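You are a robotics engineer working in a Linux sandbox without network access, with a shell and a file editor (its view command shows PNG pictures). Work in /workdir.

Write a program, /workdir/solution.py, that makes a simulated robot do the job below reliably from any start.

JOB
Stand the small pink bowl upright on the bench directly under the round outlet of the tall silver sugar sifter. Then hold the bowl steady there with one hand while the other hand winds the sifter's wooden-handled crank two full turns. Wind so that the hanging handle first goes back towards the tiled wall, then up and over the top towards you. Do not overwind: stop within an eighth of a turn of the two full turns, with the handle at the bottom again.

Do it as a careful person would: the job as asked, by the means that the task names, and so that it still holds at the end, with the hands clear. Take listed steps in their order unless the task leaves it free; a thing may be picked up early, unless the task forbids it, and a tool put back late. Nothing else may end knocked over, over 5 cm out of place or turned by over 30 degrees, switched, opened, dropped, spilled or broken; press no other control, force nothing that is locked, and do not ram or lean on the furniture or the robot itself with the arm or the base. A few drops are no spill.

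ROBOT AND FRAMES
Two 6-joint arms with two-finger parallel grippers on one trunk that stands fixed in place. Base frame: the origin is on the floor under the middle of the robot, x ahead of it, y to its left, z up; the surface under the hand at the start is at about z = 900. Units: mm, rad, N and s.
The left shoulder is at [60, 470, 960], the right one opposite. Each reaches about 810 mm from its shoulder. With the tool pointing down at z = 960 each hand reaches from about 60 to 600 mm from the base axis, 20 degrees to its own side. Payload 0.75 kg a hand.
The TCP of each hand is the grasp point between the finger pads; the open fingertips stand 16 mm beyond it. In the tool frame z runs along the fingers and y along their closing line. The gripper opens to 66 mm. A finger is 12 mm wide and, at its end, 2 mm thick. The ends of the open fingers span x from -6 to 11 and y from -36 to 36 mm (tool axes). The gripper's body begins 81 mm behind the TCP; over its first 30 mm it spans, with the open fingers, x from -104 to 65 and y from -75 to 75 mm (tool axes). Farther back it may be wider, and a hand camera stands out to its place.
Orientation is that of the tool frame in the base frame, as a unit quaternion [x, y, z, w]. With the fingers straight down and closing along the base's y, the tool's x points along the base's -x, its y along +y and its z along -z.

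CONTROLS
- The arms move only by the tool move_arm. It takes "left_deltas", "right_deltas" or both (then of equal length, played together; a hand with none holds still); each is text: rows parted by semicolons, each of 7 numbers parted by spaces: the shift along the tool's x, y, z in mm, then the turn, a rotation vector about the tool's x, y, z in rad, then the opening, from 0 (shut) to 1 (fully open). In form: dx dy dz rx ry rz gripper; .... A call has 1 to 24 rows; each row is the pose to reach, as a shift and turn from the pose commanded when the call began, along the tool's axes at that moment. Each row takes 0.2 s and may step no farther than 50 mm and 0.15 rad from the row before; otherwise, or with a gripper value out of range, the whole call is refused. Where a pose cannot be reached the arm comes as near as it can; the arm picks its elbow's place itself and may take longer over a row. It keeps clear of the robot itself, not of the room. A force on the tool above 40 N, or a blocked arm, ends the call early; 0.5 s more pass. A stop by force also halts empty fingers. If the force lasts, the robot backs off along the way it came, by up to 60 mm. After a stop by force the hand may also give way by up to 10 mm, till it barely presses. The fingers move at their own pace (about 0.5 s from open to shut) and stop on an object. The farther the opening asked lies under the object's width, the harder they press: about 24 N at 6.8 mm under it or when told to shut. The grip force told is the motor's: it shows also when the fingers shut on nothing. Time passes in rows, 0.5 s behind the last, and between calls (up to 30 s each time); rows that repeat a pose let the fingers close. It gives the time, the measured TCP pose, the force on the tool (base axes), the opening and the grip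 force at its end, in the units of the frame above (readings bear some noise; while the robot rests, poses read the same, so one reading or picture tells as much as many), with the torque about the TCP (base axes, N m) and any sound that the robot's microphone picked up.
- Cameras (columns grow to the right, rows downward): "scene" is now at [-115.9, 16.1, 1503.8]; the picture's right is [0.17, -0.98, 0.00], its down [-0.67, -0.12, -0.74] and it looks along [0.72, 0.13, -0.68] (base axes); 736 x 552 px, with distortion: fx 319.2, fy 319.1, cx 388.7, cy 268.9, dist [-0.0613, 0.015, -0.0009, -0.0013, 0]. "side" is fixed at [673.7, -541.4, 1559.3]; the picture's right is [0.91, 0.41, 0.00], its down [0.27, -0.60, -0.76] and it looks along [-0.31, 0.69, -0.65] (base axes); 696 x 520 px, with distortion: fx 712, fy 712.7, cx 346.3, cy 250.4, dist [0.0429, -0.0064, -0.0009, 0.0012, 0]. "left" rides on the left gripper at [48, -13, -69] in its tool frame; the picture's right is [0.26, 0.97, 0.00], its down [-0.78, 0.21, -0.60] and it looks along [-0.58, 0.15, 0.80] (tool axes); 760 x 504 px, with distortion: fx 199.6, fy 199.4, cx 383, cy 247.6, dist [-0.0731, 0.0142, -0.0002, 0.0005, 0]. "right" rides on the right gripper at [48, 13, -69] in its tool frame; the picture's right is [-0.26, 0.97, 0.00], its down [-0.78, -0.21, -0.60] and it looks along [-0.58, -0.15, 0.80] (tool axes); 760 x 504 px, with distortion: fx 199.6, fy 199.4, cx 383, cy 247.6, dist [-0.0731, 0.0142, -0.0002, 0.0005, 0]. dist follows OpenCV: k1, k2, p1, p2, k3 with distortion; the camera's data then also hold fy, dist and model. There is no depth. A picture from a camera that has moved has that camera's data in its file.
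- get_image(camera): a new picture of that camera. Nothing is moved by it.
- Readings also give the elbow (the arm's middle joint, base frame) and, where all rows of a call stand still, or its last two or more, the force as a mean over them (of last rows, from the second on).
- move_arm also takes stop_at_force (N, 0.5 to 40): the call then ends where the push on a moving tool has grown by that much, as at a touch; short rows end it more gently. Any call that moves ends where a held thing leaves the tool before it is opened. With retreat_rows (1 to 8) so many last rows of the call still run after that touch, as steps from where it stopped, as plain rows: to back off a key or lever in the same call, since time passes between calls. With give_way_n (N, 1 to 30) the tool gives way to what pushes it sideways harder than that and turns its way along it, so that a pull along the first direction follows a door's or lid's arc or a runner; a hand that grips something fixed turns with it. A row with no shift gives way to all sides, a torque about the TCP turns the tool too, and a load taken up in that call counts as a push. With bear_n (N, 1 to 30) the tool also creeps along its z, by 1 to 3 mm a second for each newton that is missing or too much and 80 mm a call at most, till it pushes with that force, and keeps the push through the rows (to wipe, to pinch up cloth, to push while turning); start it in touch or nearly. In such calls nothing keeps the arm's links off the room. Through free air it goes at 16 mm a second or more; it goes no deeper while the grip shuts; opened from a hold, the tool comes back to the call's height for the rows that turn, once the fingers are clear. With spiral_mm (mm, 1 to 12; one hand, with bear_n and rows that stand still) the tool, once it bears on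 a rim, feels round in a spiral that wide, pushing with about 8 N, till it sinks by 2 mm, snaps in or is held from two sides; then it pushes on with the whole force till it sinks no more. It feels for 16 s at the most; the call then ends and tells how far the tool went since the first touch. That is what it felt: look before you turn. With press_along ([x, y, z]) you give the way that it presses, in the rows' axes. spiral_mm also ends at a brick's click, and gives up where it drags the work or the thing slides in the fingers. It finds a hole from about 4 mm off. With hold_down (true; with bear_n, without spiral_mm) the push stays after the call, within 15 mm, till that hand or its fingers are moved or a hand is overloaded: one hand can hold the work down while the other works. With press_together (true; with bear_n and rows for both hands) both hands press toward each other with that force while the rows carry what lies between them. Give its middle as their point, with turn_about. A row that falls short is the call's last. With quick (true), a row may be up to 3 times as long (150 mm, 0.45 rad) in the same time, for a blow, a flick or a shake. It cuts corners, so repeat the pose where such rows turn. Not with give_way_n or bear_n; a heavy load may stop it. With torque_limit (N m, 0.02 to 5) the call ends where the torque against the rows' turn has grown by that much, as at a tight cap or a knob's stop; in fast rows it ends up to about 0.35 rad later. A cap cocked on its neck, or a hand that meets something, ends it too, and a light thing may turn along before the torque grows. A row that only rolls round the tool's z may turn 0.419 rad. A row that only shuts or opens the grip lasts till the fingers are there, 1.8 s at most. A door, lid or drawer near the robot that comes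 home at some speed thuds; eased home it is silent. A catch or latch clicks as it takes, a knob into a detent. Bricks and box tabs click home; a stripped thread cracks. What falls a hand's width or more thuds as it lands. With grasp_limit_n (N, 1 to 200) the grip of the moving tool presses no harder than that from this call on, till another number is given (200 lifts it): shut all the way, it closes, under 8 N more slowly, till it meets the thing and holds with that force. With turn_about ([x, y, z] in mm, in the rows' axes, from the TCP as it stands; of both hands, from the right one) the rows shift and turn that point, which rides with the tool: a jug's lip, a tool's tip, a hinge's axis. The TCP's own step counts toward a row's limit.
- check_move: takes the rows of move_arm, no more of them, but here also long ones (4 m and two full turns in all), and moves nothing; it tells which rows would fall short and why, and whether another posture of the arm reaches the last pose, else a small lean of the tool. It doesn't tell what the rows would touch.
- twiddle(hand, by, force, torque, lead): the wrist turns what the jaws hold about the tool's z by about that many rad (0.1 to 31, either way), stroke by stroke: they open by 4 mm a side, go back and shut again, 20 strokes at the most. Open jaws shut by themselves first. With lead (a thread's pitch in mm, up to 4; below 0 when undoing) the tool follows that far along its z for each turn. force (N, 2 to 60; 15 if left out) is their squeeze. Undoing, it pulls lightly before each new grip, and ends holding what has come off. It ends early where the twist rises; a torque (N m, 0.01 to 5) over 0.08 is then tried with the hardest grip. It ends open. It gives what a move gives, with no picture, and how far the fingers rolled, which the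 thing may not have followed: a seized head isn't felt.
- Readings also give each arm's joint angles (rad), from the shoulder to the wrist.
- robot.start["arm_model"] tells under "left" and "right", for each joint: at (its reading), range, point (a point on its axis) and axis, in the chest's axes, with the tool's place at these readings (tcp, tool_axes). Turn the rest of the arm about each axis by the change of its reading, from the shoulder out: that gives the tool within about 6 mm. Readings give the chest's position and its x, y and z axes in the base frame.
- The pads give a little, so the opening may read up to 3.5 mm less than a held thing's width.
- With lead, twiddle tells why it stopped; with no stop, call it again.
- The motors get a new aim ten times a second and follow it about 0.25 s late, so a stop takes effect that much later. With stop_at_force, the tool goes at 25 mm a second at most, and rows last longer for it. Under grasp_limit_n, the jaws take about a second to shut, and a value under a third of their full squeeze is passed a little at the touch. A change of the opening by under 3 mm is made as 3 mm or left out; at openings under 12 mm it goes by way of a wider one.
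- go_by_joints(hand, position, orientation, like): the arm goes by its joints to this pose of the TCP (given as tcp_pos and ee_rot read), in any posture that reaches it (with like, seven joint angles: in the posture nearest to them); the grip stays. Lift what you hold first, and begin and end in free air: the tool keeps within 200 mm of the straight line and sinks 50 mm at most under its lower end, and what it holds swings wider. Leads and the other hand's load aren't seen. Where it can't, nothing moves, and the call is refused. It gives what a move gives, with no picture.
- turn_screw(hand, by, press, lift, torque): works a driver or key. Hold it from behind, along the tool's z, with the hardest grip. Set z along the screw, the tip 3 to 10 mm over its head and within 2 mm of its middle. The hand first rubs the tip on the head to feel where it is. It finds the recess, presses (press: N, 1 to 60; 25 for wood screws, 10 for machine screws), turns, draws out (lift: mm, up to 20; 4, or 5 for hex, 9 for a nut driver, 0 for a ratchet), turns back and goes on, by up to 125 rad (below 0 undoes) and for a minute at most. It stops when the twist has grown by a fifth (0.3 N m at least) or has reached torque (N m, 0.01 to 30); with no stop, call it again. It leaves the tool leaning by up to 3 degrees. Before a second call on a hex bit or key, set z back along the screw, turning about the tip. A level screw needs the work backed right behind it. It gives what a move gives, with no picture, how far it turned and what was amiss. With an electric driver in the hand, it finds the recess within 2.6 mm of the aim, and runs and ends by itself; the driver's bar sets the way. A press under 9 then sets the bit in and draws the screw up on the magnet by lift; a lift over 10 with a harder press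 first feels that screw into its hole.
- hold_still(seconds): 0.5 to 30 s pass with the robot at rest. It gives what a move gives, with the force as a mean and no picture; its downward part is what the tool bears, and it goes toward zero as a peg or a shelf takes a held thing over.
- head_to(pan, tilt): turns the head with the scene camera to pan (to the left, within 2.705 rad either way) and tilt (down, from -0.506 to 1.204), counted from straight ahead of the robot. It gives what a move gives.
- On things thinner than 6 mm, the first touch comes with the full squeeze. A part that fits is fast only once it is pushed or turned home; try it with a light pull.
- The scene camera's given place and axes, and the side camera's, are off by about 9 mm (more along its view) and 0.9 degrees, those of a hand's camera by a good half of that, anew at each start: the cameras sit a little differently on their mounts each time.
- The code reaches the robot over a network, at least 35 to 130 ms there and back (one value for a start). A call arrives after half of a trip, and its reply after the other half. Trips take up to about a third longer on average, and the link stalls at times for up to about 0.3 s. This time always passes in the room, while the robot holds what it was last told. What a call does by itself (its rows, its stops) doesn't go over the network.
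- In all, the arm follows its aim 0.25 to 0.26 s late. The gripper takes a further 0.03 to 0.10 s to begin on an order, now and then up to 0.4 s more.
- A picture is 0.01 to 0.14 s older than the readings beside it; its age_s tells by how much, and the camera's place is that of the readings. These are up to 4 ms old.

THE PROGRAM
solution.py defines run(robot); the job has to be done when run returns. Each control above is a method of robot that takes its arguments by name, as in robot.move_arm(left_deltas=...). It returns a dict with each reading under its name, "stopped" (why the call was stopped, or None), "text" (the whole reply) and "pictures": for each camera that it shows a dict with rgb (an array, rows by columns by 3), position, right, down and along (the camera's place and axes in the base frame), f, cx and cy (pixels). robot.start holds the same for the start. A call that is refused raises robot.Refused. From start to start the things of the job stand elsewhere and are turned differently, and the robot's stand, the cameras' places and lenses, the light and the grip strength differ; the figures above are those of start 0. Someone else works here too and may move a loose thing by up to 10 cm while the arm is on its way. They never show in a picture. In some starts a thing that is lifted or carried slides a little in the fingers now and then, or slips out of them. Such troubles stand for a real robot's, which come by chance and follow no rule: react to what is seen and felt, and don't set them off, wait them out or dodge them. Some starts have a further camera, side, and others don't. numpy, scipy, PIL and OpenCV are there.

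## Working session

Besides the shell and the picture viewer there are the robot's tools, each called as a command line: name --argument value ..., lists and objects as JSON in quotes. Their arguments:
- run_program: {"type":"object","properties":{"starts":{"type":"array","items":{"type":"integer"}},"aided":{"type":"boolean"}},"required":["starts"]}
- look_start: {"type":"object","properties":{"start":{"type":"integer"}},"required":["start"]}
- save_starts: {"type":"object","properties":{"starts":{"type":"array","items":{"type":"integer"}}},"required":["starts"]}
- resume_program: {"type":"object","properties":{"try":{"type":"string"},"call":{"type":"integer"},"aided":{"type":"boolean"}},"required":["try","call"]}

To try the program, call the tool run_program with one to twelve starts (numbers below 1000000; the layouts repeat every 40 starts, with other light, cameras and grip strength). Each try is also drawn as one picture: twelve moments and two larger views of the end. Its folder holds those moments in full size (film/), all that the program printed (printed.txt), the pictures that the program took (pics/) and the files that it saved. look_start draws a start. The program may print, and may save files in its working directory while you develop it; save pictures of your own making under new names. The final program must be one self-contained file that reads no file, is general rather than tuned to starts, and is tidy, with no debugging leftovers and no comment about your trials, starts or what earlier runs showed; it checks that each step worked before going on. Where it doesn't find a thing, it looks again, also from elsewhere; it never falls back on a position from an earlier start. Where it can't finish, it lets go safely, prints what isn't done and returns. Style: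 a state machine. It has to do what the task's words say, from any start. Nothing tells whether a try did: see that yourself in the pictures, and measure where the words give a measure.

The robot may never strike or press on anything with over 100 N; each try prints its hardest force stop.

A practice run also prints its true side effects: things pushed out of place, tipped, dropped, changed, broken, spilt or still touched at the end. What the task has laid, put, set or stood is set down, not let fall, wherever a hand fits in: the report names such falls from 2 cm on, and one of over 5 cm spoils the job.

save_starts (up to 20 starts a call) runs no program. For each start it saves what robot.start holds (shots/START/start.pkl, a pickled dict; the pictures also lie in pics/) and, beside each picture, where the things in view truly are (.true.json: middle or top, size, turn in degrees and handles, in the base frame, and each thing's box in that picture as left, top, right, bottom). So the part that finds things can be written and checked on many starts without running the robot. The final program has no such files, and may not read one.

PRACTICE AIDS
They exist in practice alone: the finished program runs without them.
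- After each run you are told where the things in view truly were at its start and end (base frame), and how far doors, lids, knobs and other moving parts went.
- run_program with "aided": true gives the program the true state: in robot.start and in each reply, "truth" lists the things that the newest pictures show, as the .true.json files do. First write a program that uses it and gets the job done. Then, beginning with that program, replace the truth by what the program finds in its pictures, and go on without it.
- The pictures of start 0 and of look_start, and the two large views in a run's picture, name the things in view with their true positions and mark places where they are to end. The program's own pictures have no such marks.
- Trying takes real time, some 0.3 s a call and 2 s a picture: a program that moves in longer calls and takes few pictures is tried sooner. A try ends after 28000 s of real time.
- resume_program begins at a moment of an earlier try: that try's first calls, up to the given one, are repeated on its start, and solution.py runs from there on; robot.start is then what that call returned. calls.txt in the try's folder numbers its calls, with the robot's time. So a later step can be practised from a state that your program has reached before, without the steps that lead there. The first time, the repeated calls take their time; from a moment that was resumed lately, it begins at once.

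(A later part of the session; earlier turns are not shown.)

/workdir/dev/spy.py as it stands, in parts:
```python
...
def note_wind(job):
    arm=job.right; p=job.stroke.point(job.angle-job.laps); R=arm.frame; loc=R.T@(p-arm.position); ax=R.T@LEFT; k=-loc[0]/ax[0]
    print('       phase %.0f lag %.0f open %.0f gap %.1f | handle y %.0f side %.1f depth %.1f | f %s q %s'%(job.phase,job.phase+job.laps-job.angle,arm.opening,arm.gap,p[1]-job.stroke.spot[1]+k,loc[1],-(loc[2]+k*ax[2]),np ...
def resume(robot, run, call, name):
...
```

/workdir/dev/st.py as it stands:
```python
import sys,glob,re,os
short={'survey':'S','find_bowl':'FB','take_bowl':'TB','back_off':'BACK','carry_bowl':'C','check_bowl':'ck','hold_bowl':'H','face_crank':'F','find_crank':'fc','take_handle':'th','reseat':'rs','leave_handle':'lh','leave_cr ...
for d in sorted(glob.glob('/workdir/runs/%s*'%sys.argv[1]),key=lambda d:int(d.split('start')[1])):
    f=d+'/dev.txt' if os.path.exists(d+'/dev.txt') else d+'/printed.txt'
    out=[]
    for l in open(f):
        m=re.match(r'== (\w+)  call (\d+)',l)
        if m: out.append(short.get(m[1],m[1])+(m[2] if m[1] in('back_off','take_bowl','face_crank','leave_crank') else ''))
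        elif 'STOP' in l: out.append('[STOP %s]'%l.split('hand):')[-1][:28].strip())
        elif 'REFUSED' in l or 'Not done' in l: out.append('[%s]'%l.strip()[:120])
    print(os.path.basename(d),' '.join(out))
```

```bash
cd /workdir; python dev/st.py 030
```

```text
030_start3 S FB TB22 C ck H F48 fc th lh76 fc th lh90 fc HUB lh110 fc HUB HUB HUB HUB lh172 fc th lh188 fc th lh210 fc th lh250 [STOP the force on the tool passe] fc th lh270 fc HUB lh290 fc HUB HUB HUB HUB lh350 fc HUB lh372 fc th lh388 fc th lh405 fc th lh441 fc END
030_start12 S FB TB23 C ck TB39 C ck H F76 fc END [STOP the force on the tool passe] [Not done: the far side of the crank's circle is out of reach, and so is its hub. The crank has gone 1 of 720 degrees.]
030_start20 S FB TB20 C ck TB37 C ck H F57 fc th rs lh90 fc HUB HUB HUB HUB HUB HUB lh179 fc HUB [STOP the force on the tool passe] lh203 [STOP the force on the tool passe] fc HUB [STOP the force on the tool passe] HUB HUB lh261 fc HUB END [STOP the force on the tool passe] [STOP the force on the tool passe] [Not done: no success in the step turn_hub. The crank has gone 105 of 720 degrees.]
030_start23 S FB TB20 BACK28 TB32 C ck H F55 fc th rs lh88 fc HUB lh107 fc HUB HUB HUB HUB lh168 fc th [REFUSED go it found no way there; nothing moved] [REFUSED go it found no way there; nothing moved] lh185 fc th [REFUSED go it found no way there; nothing moved] [REFUSED go it found no way there; nothing moved] lh199 fc th [REFUSED go it found no way there; nothing moved] [REFUSED go it found no way there; nothing moved] rs [REFUSED go it found no way there; nothing moved] [REFUSED go it found no way there; nothing moved] rs [REFUSED go it found no way there; nothing moved] [REFUSED go it found no way there; nothing moved] rs lh231 fc th rs lh256 fc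 th rs lh305 fc HUB lh325 fc HUB HUB HUB HUB lh386 fc HUB lh408 fc th [REFUSED go it found no way there; nothing moved] [REFUSED go it found no way there; nothing moved] lh425 fc th lh442 fc th lh454 fc th [STOP the held thing left the too] lh468 fc th rs lh492 fc th lh528 fc END
030_start33 S FB TB19 C [STOP the held thing left the too] BACK32 TB36 C ck H F59 fc th lh89 fc HUB lh109 fc HUB HUB HUB HUB HUB HUB HUB HUB lh225 fc HUB lh247 fc HUB lh270 fc HUB lh292 fc th lh309 fc th lh326 fc th lh341 fc th lh356 fc th lh375 fc th lh418 fc th lh432 fc HUB lh451 fc HUB HUB HUB HUB HUB HUB HUB HUB HUB lh575 fc HUB lh597 fc th [REFUSED go it found no way there; nothing moved] [REFUSED go it found no way there; nothing moved] lh616 fc HUB lh638 fc th [REFUSED go it found no way there; nothing moved] [REFUSED go it found no way there; nothing moved] rs [REFUSED go it found no way there; nothing moved] [REFUSED go it found no way there; nothing moved] rs [REFUSED go it found no way there; nothing moved] [REFUSED go it found no way there; nothing moved] rs [REFUSED go it found no way there; nothing moved] [REFUSED go it found no way there; nothing moved] rs [REFUSED go it found no way there; nothing moved] [REFUSED go it found no way there; nothing moved] rs [REFUSED go it found no way there; nothing moved] [REFUSED go it found no way there; nothing moved] rs lh691 fc th lh710 fc th lh746 fc END
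```

```bash
cd /workdir; f() { sed -n '/face_crank/,$p' runs/030_start$1/dev.txt | sed 's/r z .*clear/clear/; s/ | handle//; s/ n [0-9]* / /' | grep -v overlap | cut -c1-150; }; f 20 | head -75
```

```text
== face_crank  call 57 t=69
== find_crank  call 71 t=83
  72 clear 0.49 spot [ 3.  3. -2.] angle -1 score 0.43 (true 0.0)
== take_handle  call 72 t=83
  74 clear 0.58 spot [ 4.  3. -1.] angle -1 score 0.46 (true 0.0)
  80 clear 0.52 spot [ 4.  2. -0.] angle 15 score 0.44 (true 15.9)
       phase 28 lag 13 open 0 gap 20.6 y -109 side -2.8 depth 5.2 | f [-24.  -8.  -3.] q [ 57. 114.  36.   6.  27. 166.]
== reseat  call 80 t=94
  86 clear 0.52 spot [ 4.  2. -1.] angle 30 score 0.45 (true 29.1)
       phase 35 lag 5 open 0 gap 23.6 y -104 side -1.1 depth -9.8 | f [3. 6. 0.] q [ 57. 114.  35.   4.  20. 165.]
  90 clear 0.56 spot [ 2.  2. -1.] angle 35 score 0.51 (true 35.3)
       phase 57 lag 22 open 31 gap 33.6 y -124 side -7.3 depth 0.5 | f [-8. -2. -5.] q [ 55. 119.  36.   0.  -5. 153.]
== leave_crank  call 90 t=105
== find_crank  call 94 t=110
  95 clear 0.56 spot [ 3.  2. -0.] angle 36 score 0.52 (true 36.0)
== turn_hub  call 95 t=110
   hub gap 27.8 force 20
  110 clear 0.46 spot [3. 1. 0.] angle 79 score 0.29 (true 78.4)
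== turn_hub  call 110 t=130
   hub gap 21.4 force 21
  123 clear 0.49 spot [ 4.  1. -1.] angle 94 score 0.35 (true 94.0)
== turn_hub  call 123 t=148
   hub gap 21.3 force 21
  136 clear 0.47 spot [ 4.  2. -1.] angle 102 score 0.31 (true 95.4)
== turn_hub  call 136 t=165
   hub gap 21.1 force 21
  150 clear 0.46 spot [ 4.  2. -0.] angle 102 score 0.30 (true 95.5)
== turn_hub  call 150 t=183
   hub gap 21.1 force 21
  165 clear 0.45 spot [ 3.  2. -0.] angle 105 score 0.29 (true 95.6)
== turn_hub  call 165 t=202
   hub gap 21.1 force 22
  179 clear 0.42 spot [3. 2. 0.] angle 118 score 0.21 (true 95.8)
== leave_crank  call 179 t=219
== find_crank  call 186 t=229
  187 clear 0.82 spot [3. 2. 0.] angle 106 score 0.62 (true 95.8)
== turn_hub  call 187 t=229
   STOP call 188 stopped (right hand): the force on the tool passed its limit at 40 N (the readings are from after the stop); the commanded pose is no
   hub gap 21.1 force 21
  203 clear 0.42 spot [ 4.  1. -0.] angle 120 score 0.21 (true 95.9)
== leave_crank  call 203 t=249
   STOP call 210 stopped (right hand): the force on the tool passed its limit at 40 N (the readings are from after the stop); the commanded pose is no
== find_crank  call 214 t=265
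  215 clear 0.32 spot [4. 1. 0.] angle None (true 95.9)
  217 clear 0.82 spot [4. 1. 0.] angle 95 score 0.62 (true 95.9)
== turn_hub  call 217 t=266
   STOP call 218 stopped (right hand): the force on the tool passed its limit at 40 N (the readings are from after the stop); the commanded pose is no
   hub gap 21.1 force 21
  235 clear 0.47 spot [4. 1. 0.] angle 96 score 0.36 (true 96.1)
== turn_hub  call 235 t=290
   hub gap 21.1 force 21
  248 clear 0.45 spot [4. 1. 0.] angle 103 score 0.30 (true 96.4)
== turn_hub  call 248 t=308
   hub gap 21.1 force 21
  261 clear 0.42 spot [4. 1. 1.] angle 117 score 0.22 (true 96.5)
== leave_crank  call 261 t=325
== find_crank  call 268 t=335
  269 clear 0.80 spot [4. 1. 1.] angle 105 score 0.60 (true 96.5)
== turn_hub  call 269 t=335
   hub gap 21.1 force 21
  284 clear 0.44 spot [4. 1. 0.] angle 105 score 0.31 (true 96.6)
== let_go  call 284 t=354
   STOP call 293 stopped (right hand): the force on the tool passed its limit at 40 N (the readings are from after the stop); the commanded pose is no
   STOP call 294 stopped (right hand): the force on the tool passed its limit at 40 N (the readings are from after the stop); the commanded pose is no
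Not done: no success in the step turn_hub. The crank has gone 105 of 720 degrees.
```

```bash
cd /workdir; f() { sed -n '/face_crank/,$p' runs/030_start$1/dev.txt | sed 's/r z .*clear/clear/; s/ | handle//; s/ n [0-9]* / /' | grep -v "overlap\|== find_crank\|== turn_hub" | cut -c1-150; }; f 33 | head -75; echo; f 23 | sed -n '20,60p'
```

```text
== face_crank  call 59 t=74
  74 clear 0.56 spot [ 0.  1. -6.] angle 1 score 0.42 (true 0.0)
== take_handle  call 74 t=89
  79 clear 0.56 spot [-1.  0. -6.] angle 1 score 0.49 (true 0.0)
  85 clear 0.51 spot [-1.  0. -6.] angle 20 score 0.44 (true 19.3)
       phase 30 lag 9 open 0 gap 23.8 y -104 side 0.3 depth -2.1 | f [-29. -10.  -8.] q [ 56. 110.  37.  13.  35. 170.]
  89 clear 0.64 spot [-1. -0. -6.] angle 49 score 0.53 (true 48.6)
       phase 59 lag 10 open 31 gap 32.4 y -123 side -3.9 depth -10.9 | f [-26.  -4.  -6.] q [ 52. 114.  36.   7.   7. 159.]
== leave_crank  call 89 t=106
  94 clear 0.57 spot [-1. -0. -6.] angle 49 score 0.50 (true 48.9)
   hub gap 21.2 force 24
  109 clear 0.39 spot [-1. -1. -6.] angle 75 score 0.24 (true 74.5)
== leave_crank  call 109 t=129
  117 clear 0.66 spot [-0. -1. -5.] angle 74 score 0.53 (true 74.5)
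   hub gap 21.2 force 24
  131 clear 0.44 spot [ 0. -1. -5.] angle 80 score 0.38 (true 80.4)
   hub gap 21.6 force 24
  144 clear 0.49 spot [ 0. -1. -5.] angle 94 score 0.39 (true 93.6)
   hub gap 21.2 force 24
  160 clear 0.51 spot [ 0. -1. -5.] angle 99 score 0.42 (true 98.5)
   hub gap 20.9 force 24
  173 clear 0.52 spot [ 0. -0. -5.] angle 104 score 0.41 (true 104.3)
   hub gap 21.2 force 23
  186 clear 0.52 spot [-0. -0. -5.] angle 123 score 0.40 (true 122.5)
   hub gap 21.6 force 24
  200 clear 0.51 spot [ 0. -0. -5.] angle 131 score 0.42 (true 130.7)
   hub gap 21.6 force 24
  213 clear 0.51 spot [-0. -0. -5.] angle 133 score 0.42 (true 132.7)
   hub gap 21.6 force 24
  225 clear 0.51 spot [ 0. -0. -5.] angle 133 score 0.42 (true 133.0)
== leave_crank  call 225 t=264
  233 clear 0.70 spot [ 0. -0. -5.] angle 131 score 0.47 (true 133.0)
   hub gap 21.6 force 24
  247 clear 0.51 spot [ 0. -0. -5.] angle 134 score 0.43 (true 133.4)
== leave_crank  call 247 t=290
  255 clear 0.41 spot [ 0. -0. -5.] angle 128 score 0.33 (true 133.4)
   hub gap 21.2 force 24
  270 clear 0.49 spot [ 1. -0. -4.] angle 134 score 0.40 (true 133.9)
== leave_crank  call 270 t=318
  278 clear 0.40 spot [ 1. -1. -4.] angle 128 score 0.33 (true 133.9)
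   hub gap 21.6 force 24
  292 clear 0.49 spot [ 2. -1. -4.] angle 135 score 0.42 (true 134.5)
== leave_crank  call 292 t=344
  300 clear 0.72 spot [ 2. -1. -4.] angle 134 score 0.49 (true 134.5)
== take_handle  call 300 t=353
  302 clear 0.44 spot [ 3. -2. -4.] angle 144 score 0.30 (true 134.5)
  308 clear 0.43 spot [ 2. -1. -4.] angle 176 score 0.33 (true 134.7)
       phase 160 lag -16 open 31 gap 31.0 y -128 side -0.8 depth 7.2 | f [6. 4. 6.] q [ 55. 107.  37.  -4. -37. 141.]
== leave_crank  call 309 t=364
  314 clear 0.49 spot [ 3. -2. -5.] angle 145 score 0.34 (true 134.7)
== take_handle  call 314 t=369
  319 clear 0.45 spot [ 2. -2. -5.] angle 146 score 0.32 (true 134.7)
  325 clear 0.39 spot [ 2. -2. -5.] angle 166 score 0.28 (true 134.8)
       phase 161 lag -5 open 31 gap 31.0 y -120 side -8.4 depth -7.0 | f [-17. -10.   0.] q [ 55. 109.  35.  -4. -40. 140.]
== leave_crank  call 326 t=383
  331 clear 0.45 spot [ 2. -2. -5.] angle 146 score 0.31 (true 134.8)
== take_handle  call 331 t=387
  335 clear 0.62 spot [ 2. -2. -5.] angle 136 score 0.43 (true 134.8)
  341 clear 0.59 spot [ 2. -2. -5.] angle 140 score 0.45 (true 138.8)
       phase 155 lag 15 open 31 gap 32.0 y -122 side -11.4 depth -26.7 | f [-21. -16.  -4.] q [ 53. 110.  36.   0. -32. 139.]
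== leave_crank  call 341 t=398
  346 clear 0.49 spot [ 3. -3. -5.] angle 147 score 0.39 (true 139.1)
== take_handle  call 346 t=403
  349 clear 0.42 spot [ 2. -2. -5.] angle 148 score 0.32 (true 139.1)
  355 clear 0.41 spot [ 1. -2. -5.] angle 172 score 0.31 (true 139.5)
       phase 163 lag -10 open 31 gap 30.6 y -126 side -5.6 depth 2.0 | f [-12.  -7.   3.] q [ 54. 109.  35.  -9. -43. 140.]
== leave_crank  call 356 t=417
  361 clear 0.73 spot [ 3. -2. -5.] angle 140 score 0.49 (true 139.5)
== take_handle  call 361 t=421
  365 clear 0.41 spot [ 3. -3. -5.] angle 145 score 0.31 (true 139.5)
  371 clear 0.55 spot [ 3. -2. -5.] angle 156 score 0.48 (true 156.8)
       phase 160 lag 4 open 31 gap 32.0 y -124 side -4.6 depth -15.7 | f [-15. -11.  -3.] q [ 53. 109.  36.  -4. -38. 141.]
  375 clear 0.53 spot [ 2. -2. -5.] angle 185 score 0.44 (true 184.6)
       phase 192 lag 7 open 0 gap 23.4 y -123 side 0.3 depth -12.8 | f [-21. -16.  -3.] q [ 50. 116.  36. -32. -74. 146.]
== leave_crank  call 375 t=437

   hub gap 20.7 force 29
  142 clear 0.52 spot [ 4. -0. -3.] angle 131 score 0.39 (true 131.0)
   hub gap 21.5 force 29
  154 clear 0.52 spot [ 4. -0. -3.] angle 134 score 0.40 (true 133.6)
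   hub gap 21.5 force 29
  168 clear 0.53 spot [ 4.  0. -3.] angle 135 score 0.41 (true 135.1)
== leave_crank  call 168 t=205
  176 clear 0.72 spot [ 4.  0. -3.] angle 137 score 0.50 (true 135.1)
== take_handle  call 176 t=215
  179 clear 0.64 spot [ 5. -0. -3.] angle 136 score 0.46 (true 135.1)
   REFUSED go it found no way there; nothing moved
   REFUSED go it found no way there; nothing moved
  185 clear 0.58 spot [ 4. -0. -3.] angle 136 score 0.45 (true 135.7)
       phase 154 lag 19 open 31 gap 31.8 y -127 side -11.4 depth -26.7 | f [-16.  -3.  -6.] q [ 54. 120.   5.  -9.   1. 150.]
== leave_crank  call 185 t=224
  190 clear 0.47 spot [ 4. -1. -3.] angle 149 score 0.35 (true 138.2)
== take_handle  call 190 t=230
  193 clear 0.69 spot [ 3.  0. -3.] angle 139 score 0.51 (true 138.2)
   REFUSED go it found no way there; nothing moved
   REFUSED go it found no way there; nothing moved
  199 clear 0.59 spot [ 3.  0. -2.] angle 138 score 0.44 (true 138.1)
       phase 156 lag 18 open 31 gap 31.4 y -124 side -7.2 depth -26.4 | f [-20.   8. -10.] q [ 54. 120.   7. -12.  -0. 152.]
== leave_crank  call 199 t=238
  204 clear 0.74 spot [ 4.  0. -2.] angle 140 score 0.53 (true 139.7)
== take_handle  call 204 t=244
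  207 clear 0.48 spot [ 3.  1. -3.] angle 150 score 0.34 (true 139.7)
   REFUSED go it found no way there; nothing moved
   REFUSED go it found no way there; nothing moved
  213 clear 0.55 spot [ 3.  1. -3.] angle 146 score 0.40 (true 145.7)
       phase 171 lag 25 open 0 gap 16.3 y -118 side -1.1 depth -26.6 | f [ 15. -12.   5.] q [ 53. 124.   6. -49. -15. 181.]
== reseat  call 213 t=258
   REFUSED go it found no way there; nothing moved
   REFUSED go it found no way there; nothing moved
  219 clear 0.62 spot [ 3.  1. -3.] angle 145 score 0.46 (true 145.8)
       phase 159 lag 14 open 31 gap 31.8 y -126 side -5.7 depth -19.9 | f [26.  1.  9.] q [ 55. 119.   6.  -6.   3. 146.]
== reseat  call 219 t=265
   REFUSED go it found no way there; nothing moved
   REFUSED go it found no way there; nothing moved
  225 clear 0.60 spot [ 3.  1. -3.] angle 144 score 0.45 (true 145.1)
       phase 159 lag 15 open 31 gap 31.1 y -121 side 1.9 depth -22.4 | f [ -7.  22. -10.] q [ 55. 113.  23. -15.  -8. 155.]
== reseat  call 225 t=272
```

```bash
cd /workdir && wc -l dev/*.py && cat dev/core.py
```

```text
    41 dev/bowl.py
    19 dev/build.py
     7 dev/calls.py
    26 dev/cmd.py
   267 dev/core.py
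    21 dev/crop.py
    24 dev/e1.py
    26 dev/e2.py
    22 dev/e3.py
    60 dev/e4.py
    16 dev/e5.py
    38 dev/e6.py
    31 dev/fitw.py
    12 dev/id1.py
    22 dev/id2.py
   369 dev/job.py
    23 dev/kin.py
    26 dev/lag.py
     5 dev/lg.py
    77 dev/lib0.py
    10 dev/mont.py
    25 dev/off.py
    12 dev/ov.py
    20 dev/replay.py
   332 dev/see.py
    68 dev/shape.py
    70 dev/spy.py
    11 dev/st.py
   127 dev/stroke.py
    11 dev/summ.py
     8 dev/tile.py
    29 dev/tri.py
    46 dev/vis.py
    11 dev/werr.py
    19 dev/wind0.py
    69 dev/wind1.py
  2000 total
import cv2
import numpy as np
from scipy.spatial import ConvexHull
from scipy.spatial.transform import Rotation

UP = np.array([0.0, 0.0, 1.0])
LEFT = np.array([0.0, 1.0, 0.0])
FULL_GAP = 66.0
FINGERTIP = 15.0
BENCH = 900.0


def unit(v):
    return np.asarray(v, float) / np.linalg.norm(v)


def turn(rotvec):
    return cv2.Rodrigues(np.asarray(rotvec, float))[0]


def rotvec(matrix):
    return Rotation.from_matrix(matrix).as_rotvec()


def tool_frame(along, closing):
    """Tool axes as columns, for fingers that point `along` and shut on `closing`."""
    z = unit(along)
    y = unit(closing - z * (closing @ z))
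    return np.column_stack([np.cross(y, z), y, z])


def heading(azimuth, dip=0.0):
    """Unit vector at an azimuth, dipping below the level (degrees)."""
    a, d = np.radians([azimuth, dip])
    return np.array([np.cos(a) * np.cos(d), np.sin(a) * np.cos(d), -np.sin(d)])


class Arm:
    """One arm: kinematics, and moves that allow for its sag and friction."""

    JOINTS = [0, 1, 3, 4, 5, 6]
    # Per joint: yield (rad / N m), sag (rad / N m of weight), friction (rad, rad / N m).
    YIELD = 1 / np.array([180.0, 208.0, 370.0, 60.0, 87.0, 30.0])
    SAG = np.array([0, 2.7, 1.3, 0, 5.0, 0]) / 1000
    DRAG = np.array([2.5, 12.0, 9.5, 0, 5.0, 0]) / 1000
    LOAD_DRAG = np.array([0.85, 0.85, 0, 0, 0, 0]) / 1000

    def __init__(self, rig, side):
        self.rig, self.side = rig, side
        model, chest = rig.robot.start["arm_model"][side], np.array(rig.now["chest position"])
        self.home = np.array(model["at"])[self.JOINTS]
        self.limits = np.array(model["range"])[self.JOINTS]
        self.points = np.array(model["point"])[self.JOINTS] + chest
        self.axes = np.array([unit(model["axis"][j]) for j in self.JOINTS])
        self.tcp = np.array(model["tcp"]) + chest
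        self.tool = Rotation.from_matrix(np.array(model["tool_axes"]).T).as_matrix()
        self.shoulder = self.points[1]
        upper, fore = self.points[2] - self.points[1], self.points[4] - self.points[2]
        self.wrist_reach = np.linalg.norm(upper) + np.linalg.norm(fore)
        self.hand_length = np.linalg.norm(self.tcp - self.points[4])
        self.reach = self.wrist_reach + self.hand_length
        self.straight = self.home[2] - np.arccos(unit(upper) @ unit(fore))
        self.offsets, self.bias = np.zeros(6), 0.0
        self.opening = min(self.gap, FULL_GAP)
        self.resync()

    @property
    def reading(self):
        return (np.array(self.rig.now[self.side + "_tcp_pos"]),
                Rotation.from_quat(self.rig.now[self.side + "_ee_rot"]).as_matrix())

    @property
    def position(self):
        return self.truly(*self.reading)[0]

    @property
    def frame(self):
        return self.truly(*self.reading)[1]

    @property
    def angles(self):
        return np.array(self.rig.now[self.side + "_joint angles"])[self.JOINTS]

    @property
    def gap(self):
        return self.rig.now[self.side + "_finger_gap"]

    def truly(self, position, axes):
        """Where a thing on the hand is, allowing for the joints' offsets, given where it is read to be."""
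        read, true = self.forward(self.angles - self.offsets), self.forward(self.angles)
        lean = true[1] @ read[1].T
        return true[0] + lean @ (position - read[0]), lean @ axes

    def resync(self):
        """Take the measured pose as the commanded one, as the robot does after a stop."""
        self.sent = self.reading
        self.goal = self.angles
        self.way = np.zeros(6)
        self.trim = np.zeros(3)

    def forward(self, q):
        """TCP, tool axes, Jacobian and joint places when the joints read q."""
        r, t, points, axes = np.eye(3), np.zeros(3), [], []
        for point, axis, angle in zip(self.points, self.axes, q + self.offsets - self.home):
            points.append(r @ point + t)
            axes.append(r @ axis)
            step = turn(axes[-1] * angle)
            r, t = step @ r, step @ (t - points[-1]) + points[-1]
        tcp, points, axes = r @ self.tcp + t, np.array(points), np.array(axes)
        return tcp, r @ self.tool, np.vstack([np.cross(axes, tcp - points).T, axes.T]), points

    def solve(self, position, frame, seed):
        """Elbow-up angles near `seed` for a pose, and by how many mm they miss it."""
        q, weight = np.array(seed, float), np.array([1, 1, 1, 200, 200, 200.0])
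        low, high = self.limits[:, 0] + 0.03, self.limits[:, 1] - 0.03
        low[2] = self.straight + 0.04
        for _ in range(50):
            tcp, axes, jacobian, _ = self.forward(q)
            miss = weight * np.r_[position - tcp, rotvec(frame @ axes.T)]
            jacobian = jacobian * weight[:, None]
            step = np.linalg.solve(jacobian.T @ jacobian + 25 * np.eye(6), jacobian.T @ miss)
            q = np.clip(q + step * min(1.0, 0.3 / (abs(step).max() + 1e-9)), low, high)
            if np.linalg.norm(miss) < 0.05:
                break
        return q, np.linalg.norm(miss)

    def aim(self, q, push=np.zeros(3)):
        """Make q the goal. Returns the angles to command so that the arm rests there, pushing with `push` (N)."""
        moving = abs(q - self.goal) > 5e-4
        self.way, self.goal = np.where(moving, np.sign(q - self.goal), self.way), q
        if moving[1] != moving[2]:
            self.way[1:3] = np.where(moving[1:3], 1, 0.5) * self.way[1 if moving[1] else 2]
        tcp, _, jacobian, points = self.forward(q)
        weight = np.zeros(6)
        for last, kg, place in ((1, 0.8, (points[1] + points[2]) / 2),
                                (2, 1.1, (points[2] + points[4]) / 2),
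                                (4, 1.1, 0.6 * points[4] + 0.4 * tcp)):
            torque = (np.cross(place - points, UP * kg * 9.81e-3) * jacobian[3:].T).sum(1)
            weight[:last + 1] += torque[:last + 1]
        work = jacobian[:3].T @ push / 1000
        drag = self.DRAG + self.LOAD_DRAG * abs(weight + work)
        lead = self.SAG * weight + self.YIELD * work + self.way * drag + self.bias * np.eye(6)[1]
        return np.clip(q + lead, *self.limits.T)

    def pose(self, angles):
        """The pose that the robot reads at these angles."""
        return self.forward(angles - self.offsets)[:2]

    @property
    def too_high(self):
        """By how much the shoulder has to go down to bring the outstretched hand to its goal."""
        return (self.goal - self.angles)[1:3] @ [1, 0.5]

    def learn(self, part=0.35):
        """Allow for a part of what the outstretched arm sags by."""
        self.bias = np.clip(self.bias + part * self.too_high, -0.03, 0.02)

    def level(self):
        """In free air: correct the shoulder until the outstretched hand is at the height of its goal."""
        for _ in range(3):
            if abs(self.too_high) > 0.005:
                self.way[1] = np.sign(self.too_high)
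                self.learn(0.8)
                self.go(self.goal)

    def park(self):
        """Leave the shoulder where it is, held by its friction."""
        self.goal = np.r_[self.goal[0], self.angles[1], self.goal[2:]]
        self.way[1:3] = 0.35

    def go(self, q, push=np.zeros(3)):
        """Go to the angles q by the joints, which settles the elbow even at full stretch. False if stopped."""
        angles = self.aim(q, push)
        pose = self.pose(angles)
        try:
            reply = self.rig.call("go_by_joints", hand=self.side, position=pose[0].tolist(),
                                  orientation=Rotation.from_matrix(pose[1]).as_quat().tolist(),
                                  like=np.insert(angles, 2, 0).tolist())
        except self.rig.robot.Refused as refusal:
            print("   REFUSED go", refusal)  #dbg
            return self.send([pose])
        self.sent = pose
        note_go(self, angles)  #dbg
        if reply["stopped"]:
            self.resync()
        return not reply["stopped"]

    def swing(self, q):
        """Go a long way by the joints, with a second try after a stop.

        Near full stretch, shoulder and elbow turning against each other read as a great force,
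        so there they take turns, the one that lifts first.
        """
        self.trim = np.zeros(3)
        for _ in range(2):
            change, path = q - self.goal, [self.goal]
            for step in np.linspace(self.goal, q, int(max(abs(change[2]) / 0.25, abs(change).max() / 0.6)) + 2)[1:]:
                if change[1] * change[2] < -1e-3 and min(step[2], path[-1][2]) < 0.85:
                    path.append(np.where(np.arange(6) == (1 if change[1] > 0 else 2), path[-1], step))
                path.append(step)
            if all(self.go(step) for step in path[1:]):
                return True
        return False

    def row(self, pose):
        position, frame = self.sent
        values = [*(frame.T @ (pose[0] - position)), *rotvec(frame.T @ pose[1]), self.opening / FULL_GAP]
        return " ".join("%.4f" % v for v in values)

    def send(self, poses, **options):
        """Command these poses, one a row. False if the robot stopped on the way."""
        rows, last = [], self.sent
        for pose in poses:
            shift, spin = pose[0] - last[0], rotvec(last[1].T @ pose[1])
            parts = int(max(np.linalg.norm(shift) / 48, np.linalg.norm(spin) / 0.145)) + 1
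            rows += [(last[0] + shift * k / parts, last[1] @ turn(spin * k / parts))
                     for k in range(1, parts + 1)]
            last = pose
        for first in range(0, len(rows), 24):
            batch = rows[first:first + 24]
            text = "; ".join(self.row(pose) for pose in batch)
            reply = self.rig.call("move_arm", **{self.side + "_deltas": text}, **options)
            self.sent = batch[-1]
            if reply["stopped"]:
                self.resync()
                return False
        return True

    def line(self, position, frame, stride=20.0):
        """Move the TCP straight to a pose."""
        start, axes = self.forward(self.goal)[:2]
        shift, spin = position + self.trim - start, rotvec(axes.T @ frame)
        steps, poses = int(max(np.linalg.norm(shift) / stride, np.linalg.norm(spin) / 0.1)) + 1, []
        for part in np.arange(1, steps + 1) / steps:
            q, _ = self.solve(start + shift * part, axes @ turn(spin * part), self.goal)
            poses.append(self.pose(self.aim(q)))
        return self.send(poses)

    def settle(self, position, frame, within=2.0, stride=20.0):
        """Move straight to a pose and correct until the readings agree with it."""
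        for _ in range(4):
            if not self.line(position, frame, stride):
                return False
            miss = position - self.position
            if np.linalg.norm(miss) < within:
                break
            self.trim = np.clip(self.trim + 0.8 * miss, -15, 15)
        return np.linalg.norm(miss) < 3 * within + 4

    def grip(self, gap, force=None):
        """Open or shut the fingers where the hand is."""
        self.opening = gap
        options = {} if force is None else {"grasp_limit_n": force}
        return self.send([self.sent] * 2, **options)


class Rig:
    """The robot with its newest readings."""

    def __init__(self, robot):
        self.robot, self.now = robot, robot.start
        self.left, self.right = Arm(self, "left"), Arm(self, "right")

    def call(self, name, **arguments):
        reply = getattr(self.robot, name)(**arguments)
        self.now = {**self.now, **reply}
        return reply
```

```bash
cd /workdir && cat dev/stroke.py dev/bowl.py dev/build.py
```

```text
class Stroke:
    """Postures that carry the handle round with the elbow parked, so that only the wrist lifts.

    The hand hangs down over the near half of the circle, straightens towards the far point and
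    bends up behind the handle to the top. There it has to let go and bend down again.
    Angles of the crank are in degrees from the bottom, from TOP - 360 to TOP.
    """

    TOP = 192.0
    CLEAR = -180.0

    def __init__(self, arm, spot, elbow=None):
        self.arm, self.spot, self.elbow = arm, spot, elbow
        out = spot + AXLE - arm.shoulder
        self.far = 90 + np.degrees(np.arctan2(out[2], out[0]))
        self.overlap = self.spare(self.circle(self.far, HANDLE_END))
        self.beyond = 0 if self.overlap > -8.5 else sum(
            self.spare(self.circle(self.far + angle, HANDLE_END)) < -4.5 for angle in range(37))
        self.wrists = np.arange(-1.75, 1.75, 0.02)
        low, high = arm.straight + np.interp(self.overlap, [0, 25], [0.16, 0.25]), 1.7
        for _ in range(12 if elbow is None else 0):
            self.elbow = (low + high) / 2
            if max(self.span(w) for w in self.wrists[50:95:2]) > self.distance(self.far):
                low = self.elbow
            else:
                high = self.elbow
        self.spans = np.array([self.span(w) for w in self.wrists])

    def spare(self, point):
        """By how much the fingertips can reach past a point."""
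        return self.arm.reach + FINGERTIP - np.linalg.norm(point - self.arm.shoulder)

    def circle(self, angle, y):
        a = np.radians(angle)
        return self.spot + AXLE + [CRANK_RADIUS * np.sin(a), y, -CRANK_RADIUS * np.cos(a)]

    def point(self, angle, aside=0.0):
        """Where the TCP aims: on the handle, nearer its end where reach is short, or (aside 1) clear of it."""
        y = HANDLE_END + np.interp(angle, [-20, 70], [28, np.clip(0.5 * self.overlap + 4, 3, 22)])
        return self.circle(angle, y + aside * (self.CLEAR - y))

    def distance(self, angle, aside=0.0):
        return np.linalg.norm(self.point(angle, aside) - self.arm.shoulder)

    def bent(self, wrist):
        roll, offsets = 0.4 * np.tanh((wrist / 0.6) ** 3), self.arm.offsets
        return np.array([0.6, 0.6, self.elbow, roll - offsets[3], wrist - offsets[4], 1.57])

    def span(self, wrist):
        return np.linalg.norm(self.arm.forward(self.bent(wrist))[0] - self.arm.shoulder)

    def wrist(self, angle, aside):
        top, distance = self.spans.argmax(), self.distance(angle, aside)
        shortest, longest = self.distance(self.far - 180), self.distance(self.far)
        distance -= (longest - self.spans[top]) * (max(0.0, distance - shortest) / (longest - shortest)) ** 4
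        part = slice(top + 1) if angle > self.far else slice(None, top - 1, -1)
        return np.interp(distance, self.spans[part], self.wrists[part])

    def posture(self, angle, aside=0.0):
        return self.pointed(self.wrist(angle, aside), self.point(angle, aside))

    def lifting(self, angle, shoulder):
        """The posture with the shoulder no higher than it is, for it is too weak to lift the crank."""
        q = self.posture(angle)
        target = self.arm.forward(q)[0]
        for _ in range(6 if q[1] < shoulder else 0):
            q[1] = shoulder
            tcp, axes, jacobian, _ = self.arm.forward(q)
            q[[0, 4]] += np.linalg.solve(axes.T[:2] @ jacobian[:3, [0, 4]], axes.T[:2] @ (target - tcp))
            q[5] += np.arctan(axes[1, 1] / axes[1, 0])
        return q

    def pointed(self, wrist, target):
        """With this wrist bend, the TCP on the line from the shoulder to the target."""
        arm, q, free = self.arm, self.bent(wrist), [0, 1]
        target = arm.shoulder + unit(target - arm.shoulder) * self.span(wrist)
        lowest = arm.limits[1, 1] - 0.04
        for step in range(14):
            if step == 6 and q[1] > lowest:
                q[1], free = lowest, [0, 2, 4]
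            tcp, axes, jacobian, _ = arm.forward(q)
            q[free] += np.linalg.lstsq(jacobian[:3, free], target - tcp, rcond=None)[0]
            q[5] += np.arctan(axes[1, 1] / axes[1, 0])
        return q

    def flip(self, angle, aside):
        """Postures from wrist up to wrist down, in a plane beside the handle's end."""
        target, path = self.point(angle, aside) - self.arm.shoulder, []
        for wrist in np.linspace(self.wrist(angle, aside), self.wrist(angle - 360, aside), 7)[1:]:
            stretch = np.sqrt((self.span(wrist) ** 2 - target[1] ** 2) / (target[0] ** 2 + target[2] ** 2))
            path.append(self.pointed(wrist, self.arm.shoulder + target * [stretch, 1, stretch]))
        return path

    def at_hub(self, tilt, aside=0.0, depth=3.0):
        """The posture with the fingertips on the hub's end, tilted about the axle by `tilt` degrees.

        The wrist bends sideways and sweeps a cone, so that the elbow can stay parked.
        """
        target = self.spot + AXLE + LEFT * (HUB_END + 2.5 + aside * (self.CLEAR - HUB_END))
        q, free = np.array([0.5, 1.0, self.elbow, 1.3, 0.4 + 0.4 * aside, 0.2]), [0, 1, 3, 4, 5]

        def miss(q):
            tcp, axes = self.arm.forward(q)[:2]
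            closing = 200 * axes[:, 1]
            return np.r_[tcp + axes @ [5, 0, FINGERTIP - depth] - target, closing[1],
                         closing @ heading(0, 90 - self.far - tilt)]

        for _ in range(30):
            slopes = np.array([miss(q + 1e-4 * np.eye(6)[j]) - miss(q) for j in free]) / 1e-4
            q[free] -= np.linalg.solve(slopes @ slopes.T + 100 * np.eye(5), slopes @ miss(q))
        return q

    def share(self, q, angle):
        """How squarely a pad faces the way that the handle goes, from -1 to 1."""
        return heading(0, -angle) @ self.arm.forward(q)[1][:, 1]

    def push(self, q, angle):
        """The force, mostly across the pads, that drives the crank with one newton."""
        share = self.share(q, angle)
        return (self.arm.forward(q)[1][:, 1] * share + 0.25 * heading(0, -angle)) / (share * share + 0.25)

    def angle_of(self, position, near):
        """The crank angle, close to `near`, that goes with a place of the TCP."""
        x, _, z = position - self.spot - AXLE
        return near + (np.degrees(np.arctan2(x, -z)) - near + 180) % 360 - 180


FLARE = np.radians(7.0)
RIM_POSTURE = [0.6, 0.3, 1.5, -0.4, 0.8, -2.6]
HAND = np.array([[x, y, z] for xs, ys, zs in (((40, 60), (-22, -4), (-62, -82)),
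                                              ((0, 22), (-75, -40, 0, 40, 75), (-81,)),
                                              ((30,), (-30, 0, 30), (-130, -190)))
                 for x in xs for y in ys for z in zs], float)


def rim_pose(arm, foot, dip):
    """TCP and tool axes for a pinch on the left side of the rim, with the hand's camera on top."""
    out = foot - arm.shoulder
    azimuth = np.degrees(np.arctan2(out[1], out[0])) + 16 * np.sign(arm.shoulder[1])
    side, along = heading(azimuth + 90), heading(azimuth, dip)
    closing = UP * np.sin(FLARE) - side * np.cos(FLARE)
    return (foot + side * 38.5 - heading(azimuth) * 2 + UP * (BOWL_HEIGHT - 3),
            tool_frame(along - closing * (along @ closing), closing))


def clearance(position, frame, spot):
    """The least distance of the hand from the sifter's drum and hanging crank."""
    x, y, z = (HAND @ frame.T + position - spot).T
    beside, below = np.hypot(x, y) - np.interp(z, [225, 330], [52, 62]), 166 - z
    drum = np.where((beside > 0) & (below > 0), np.hypot(beside, below), np.maximum(beside, below))
    handle = np.linalg.norm([x, y - np.clip(y, -127, -64), z - 115], axis=0) - 12
    bar = np.linalg.norm([x, y + 60, z - np.clip(z, 115, 200)], axis=0) - 7
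    return min(drum.min(), handle.min(), bar.min())


def choose_dip(arm, feet, spot, dips, margin):
    """The steepest dip at which the hand reaches a bowl at all these feet, clear of the sifter."""
    choices = []
    for dip in dips:
        poses = [rim_pose(arm, foot, dip) for foot in feet]
        solved = [arm.solve(*pose, RIM_POSTURE) for pose in poses]
        if all(miss < 1 for _, miss in solved):
            room = min(clearance(position + 10 * UP, frame, spot) for position, frame in poses)
            bend = min(q[2] for q, _ in solved)
            choices.append((min(room - margin, 0) + 20 * min(bend - 0.95, 0), dip))
    return max(choices)[1] if choices else None
import sys,re
mode=sys.argv[1]
s=''.join(open('/workdir/dev/%s.py'%f).read() for f in ('core','see','bowl','stroke','job'))
if mode=='final':
    s=''.join(l for l in s.splitlines(True) if not l.rstrip().endswith('#dbg'))
else:
    s+=open('/workdir/dev/spy.py').read()
    if mode=='resume':
        run,call,name=sys.argv[2:5]
        s+='''
def run(robot):
    spy,job=resume(robot,%r,%s,%r)
    job.survey=getattr(job,%r)
    job.run(); spy.save()
'''%(run,call,name,sys.argv[5] if len(sys.argv)>5 and not sys.argv[5].endswith('.py') else name)
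    for f in sys.argv[2:]:
        if f.endswith('.py'): s+=open(f).read()
compile(s,'solution.py','exec')
open('/workdir/solution.py','w').write(s)
```

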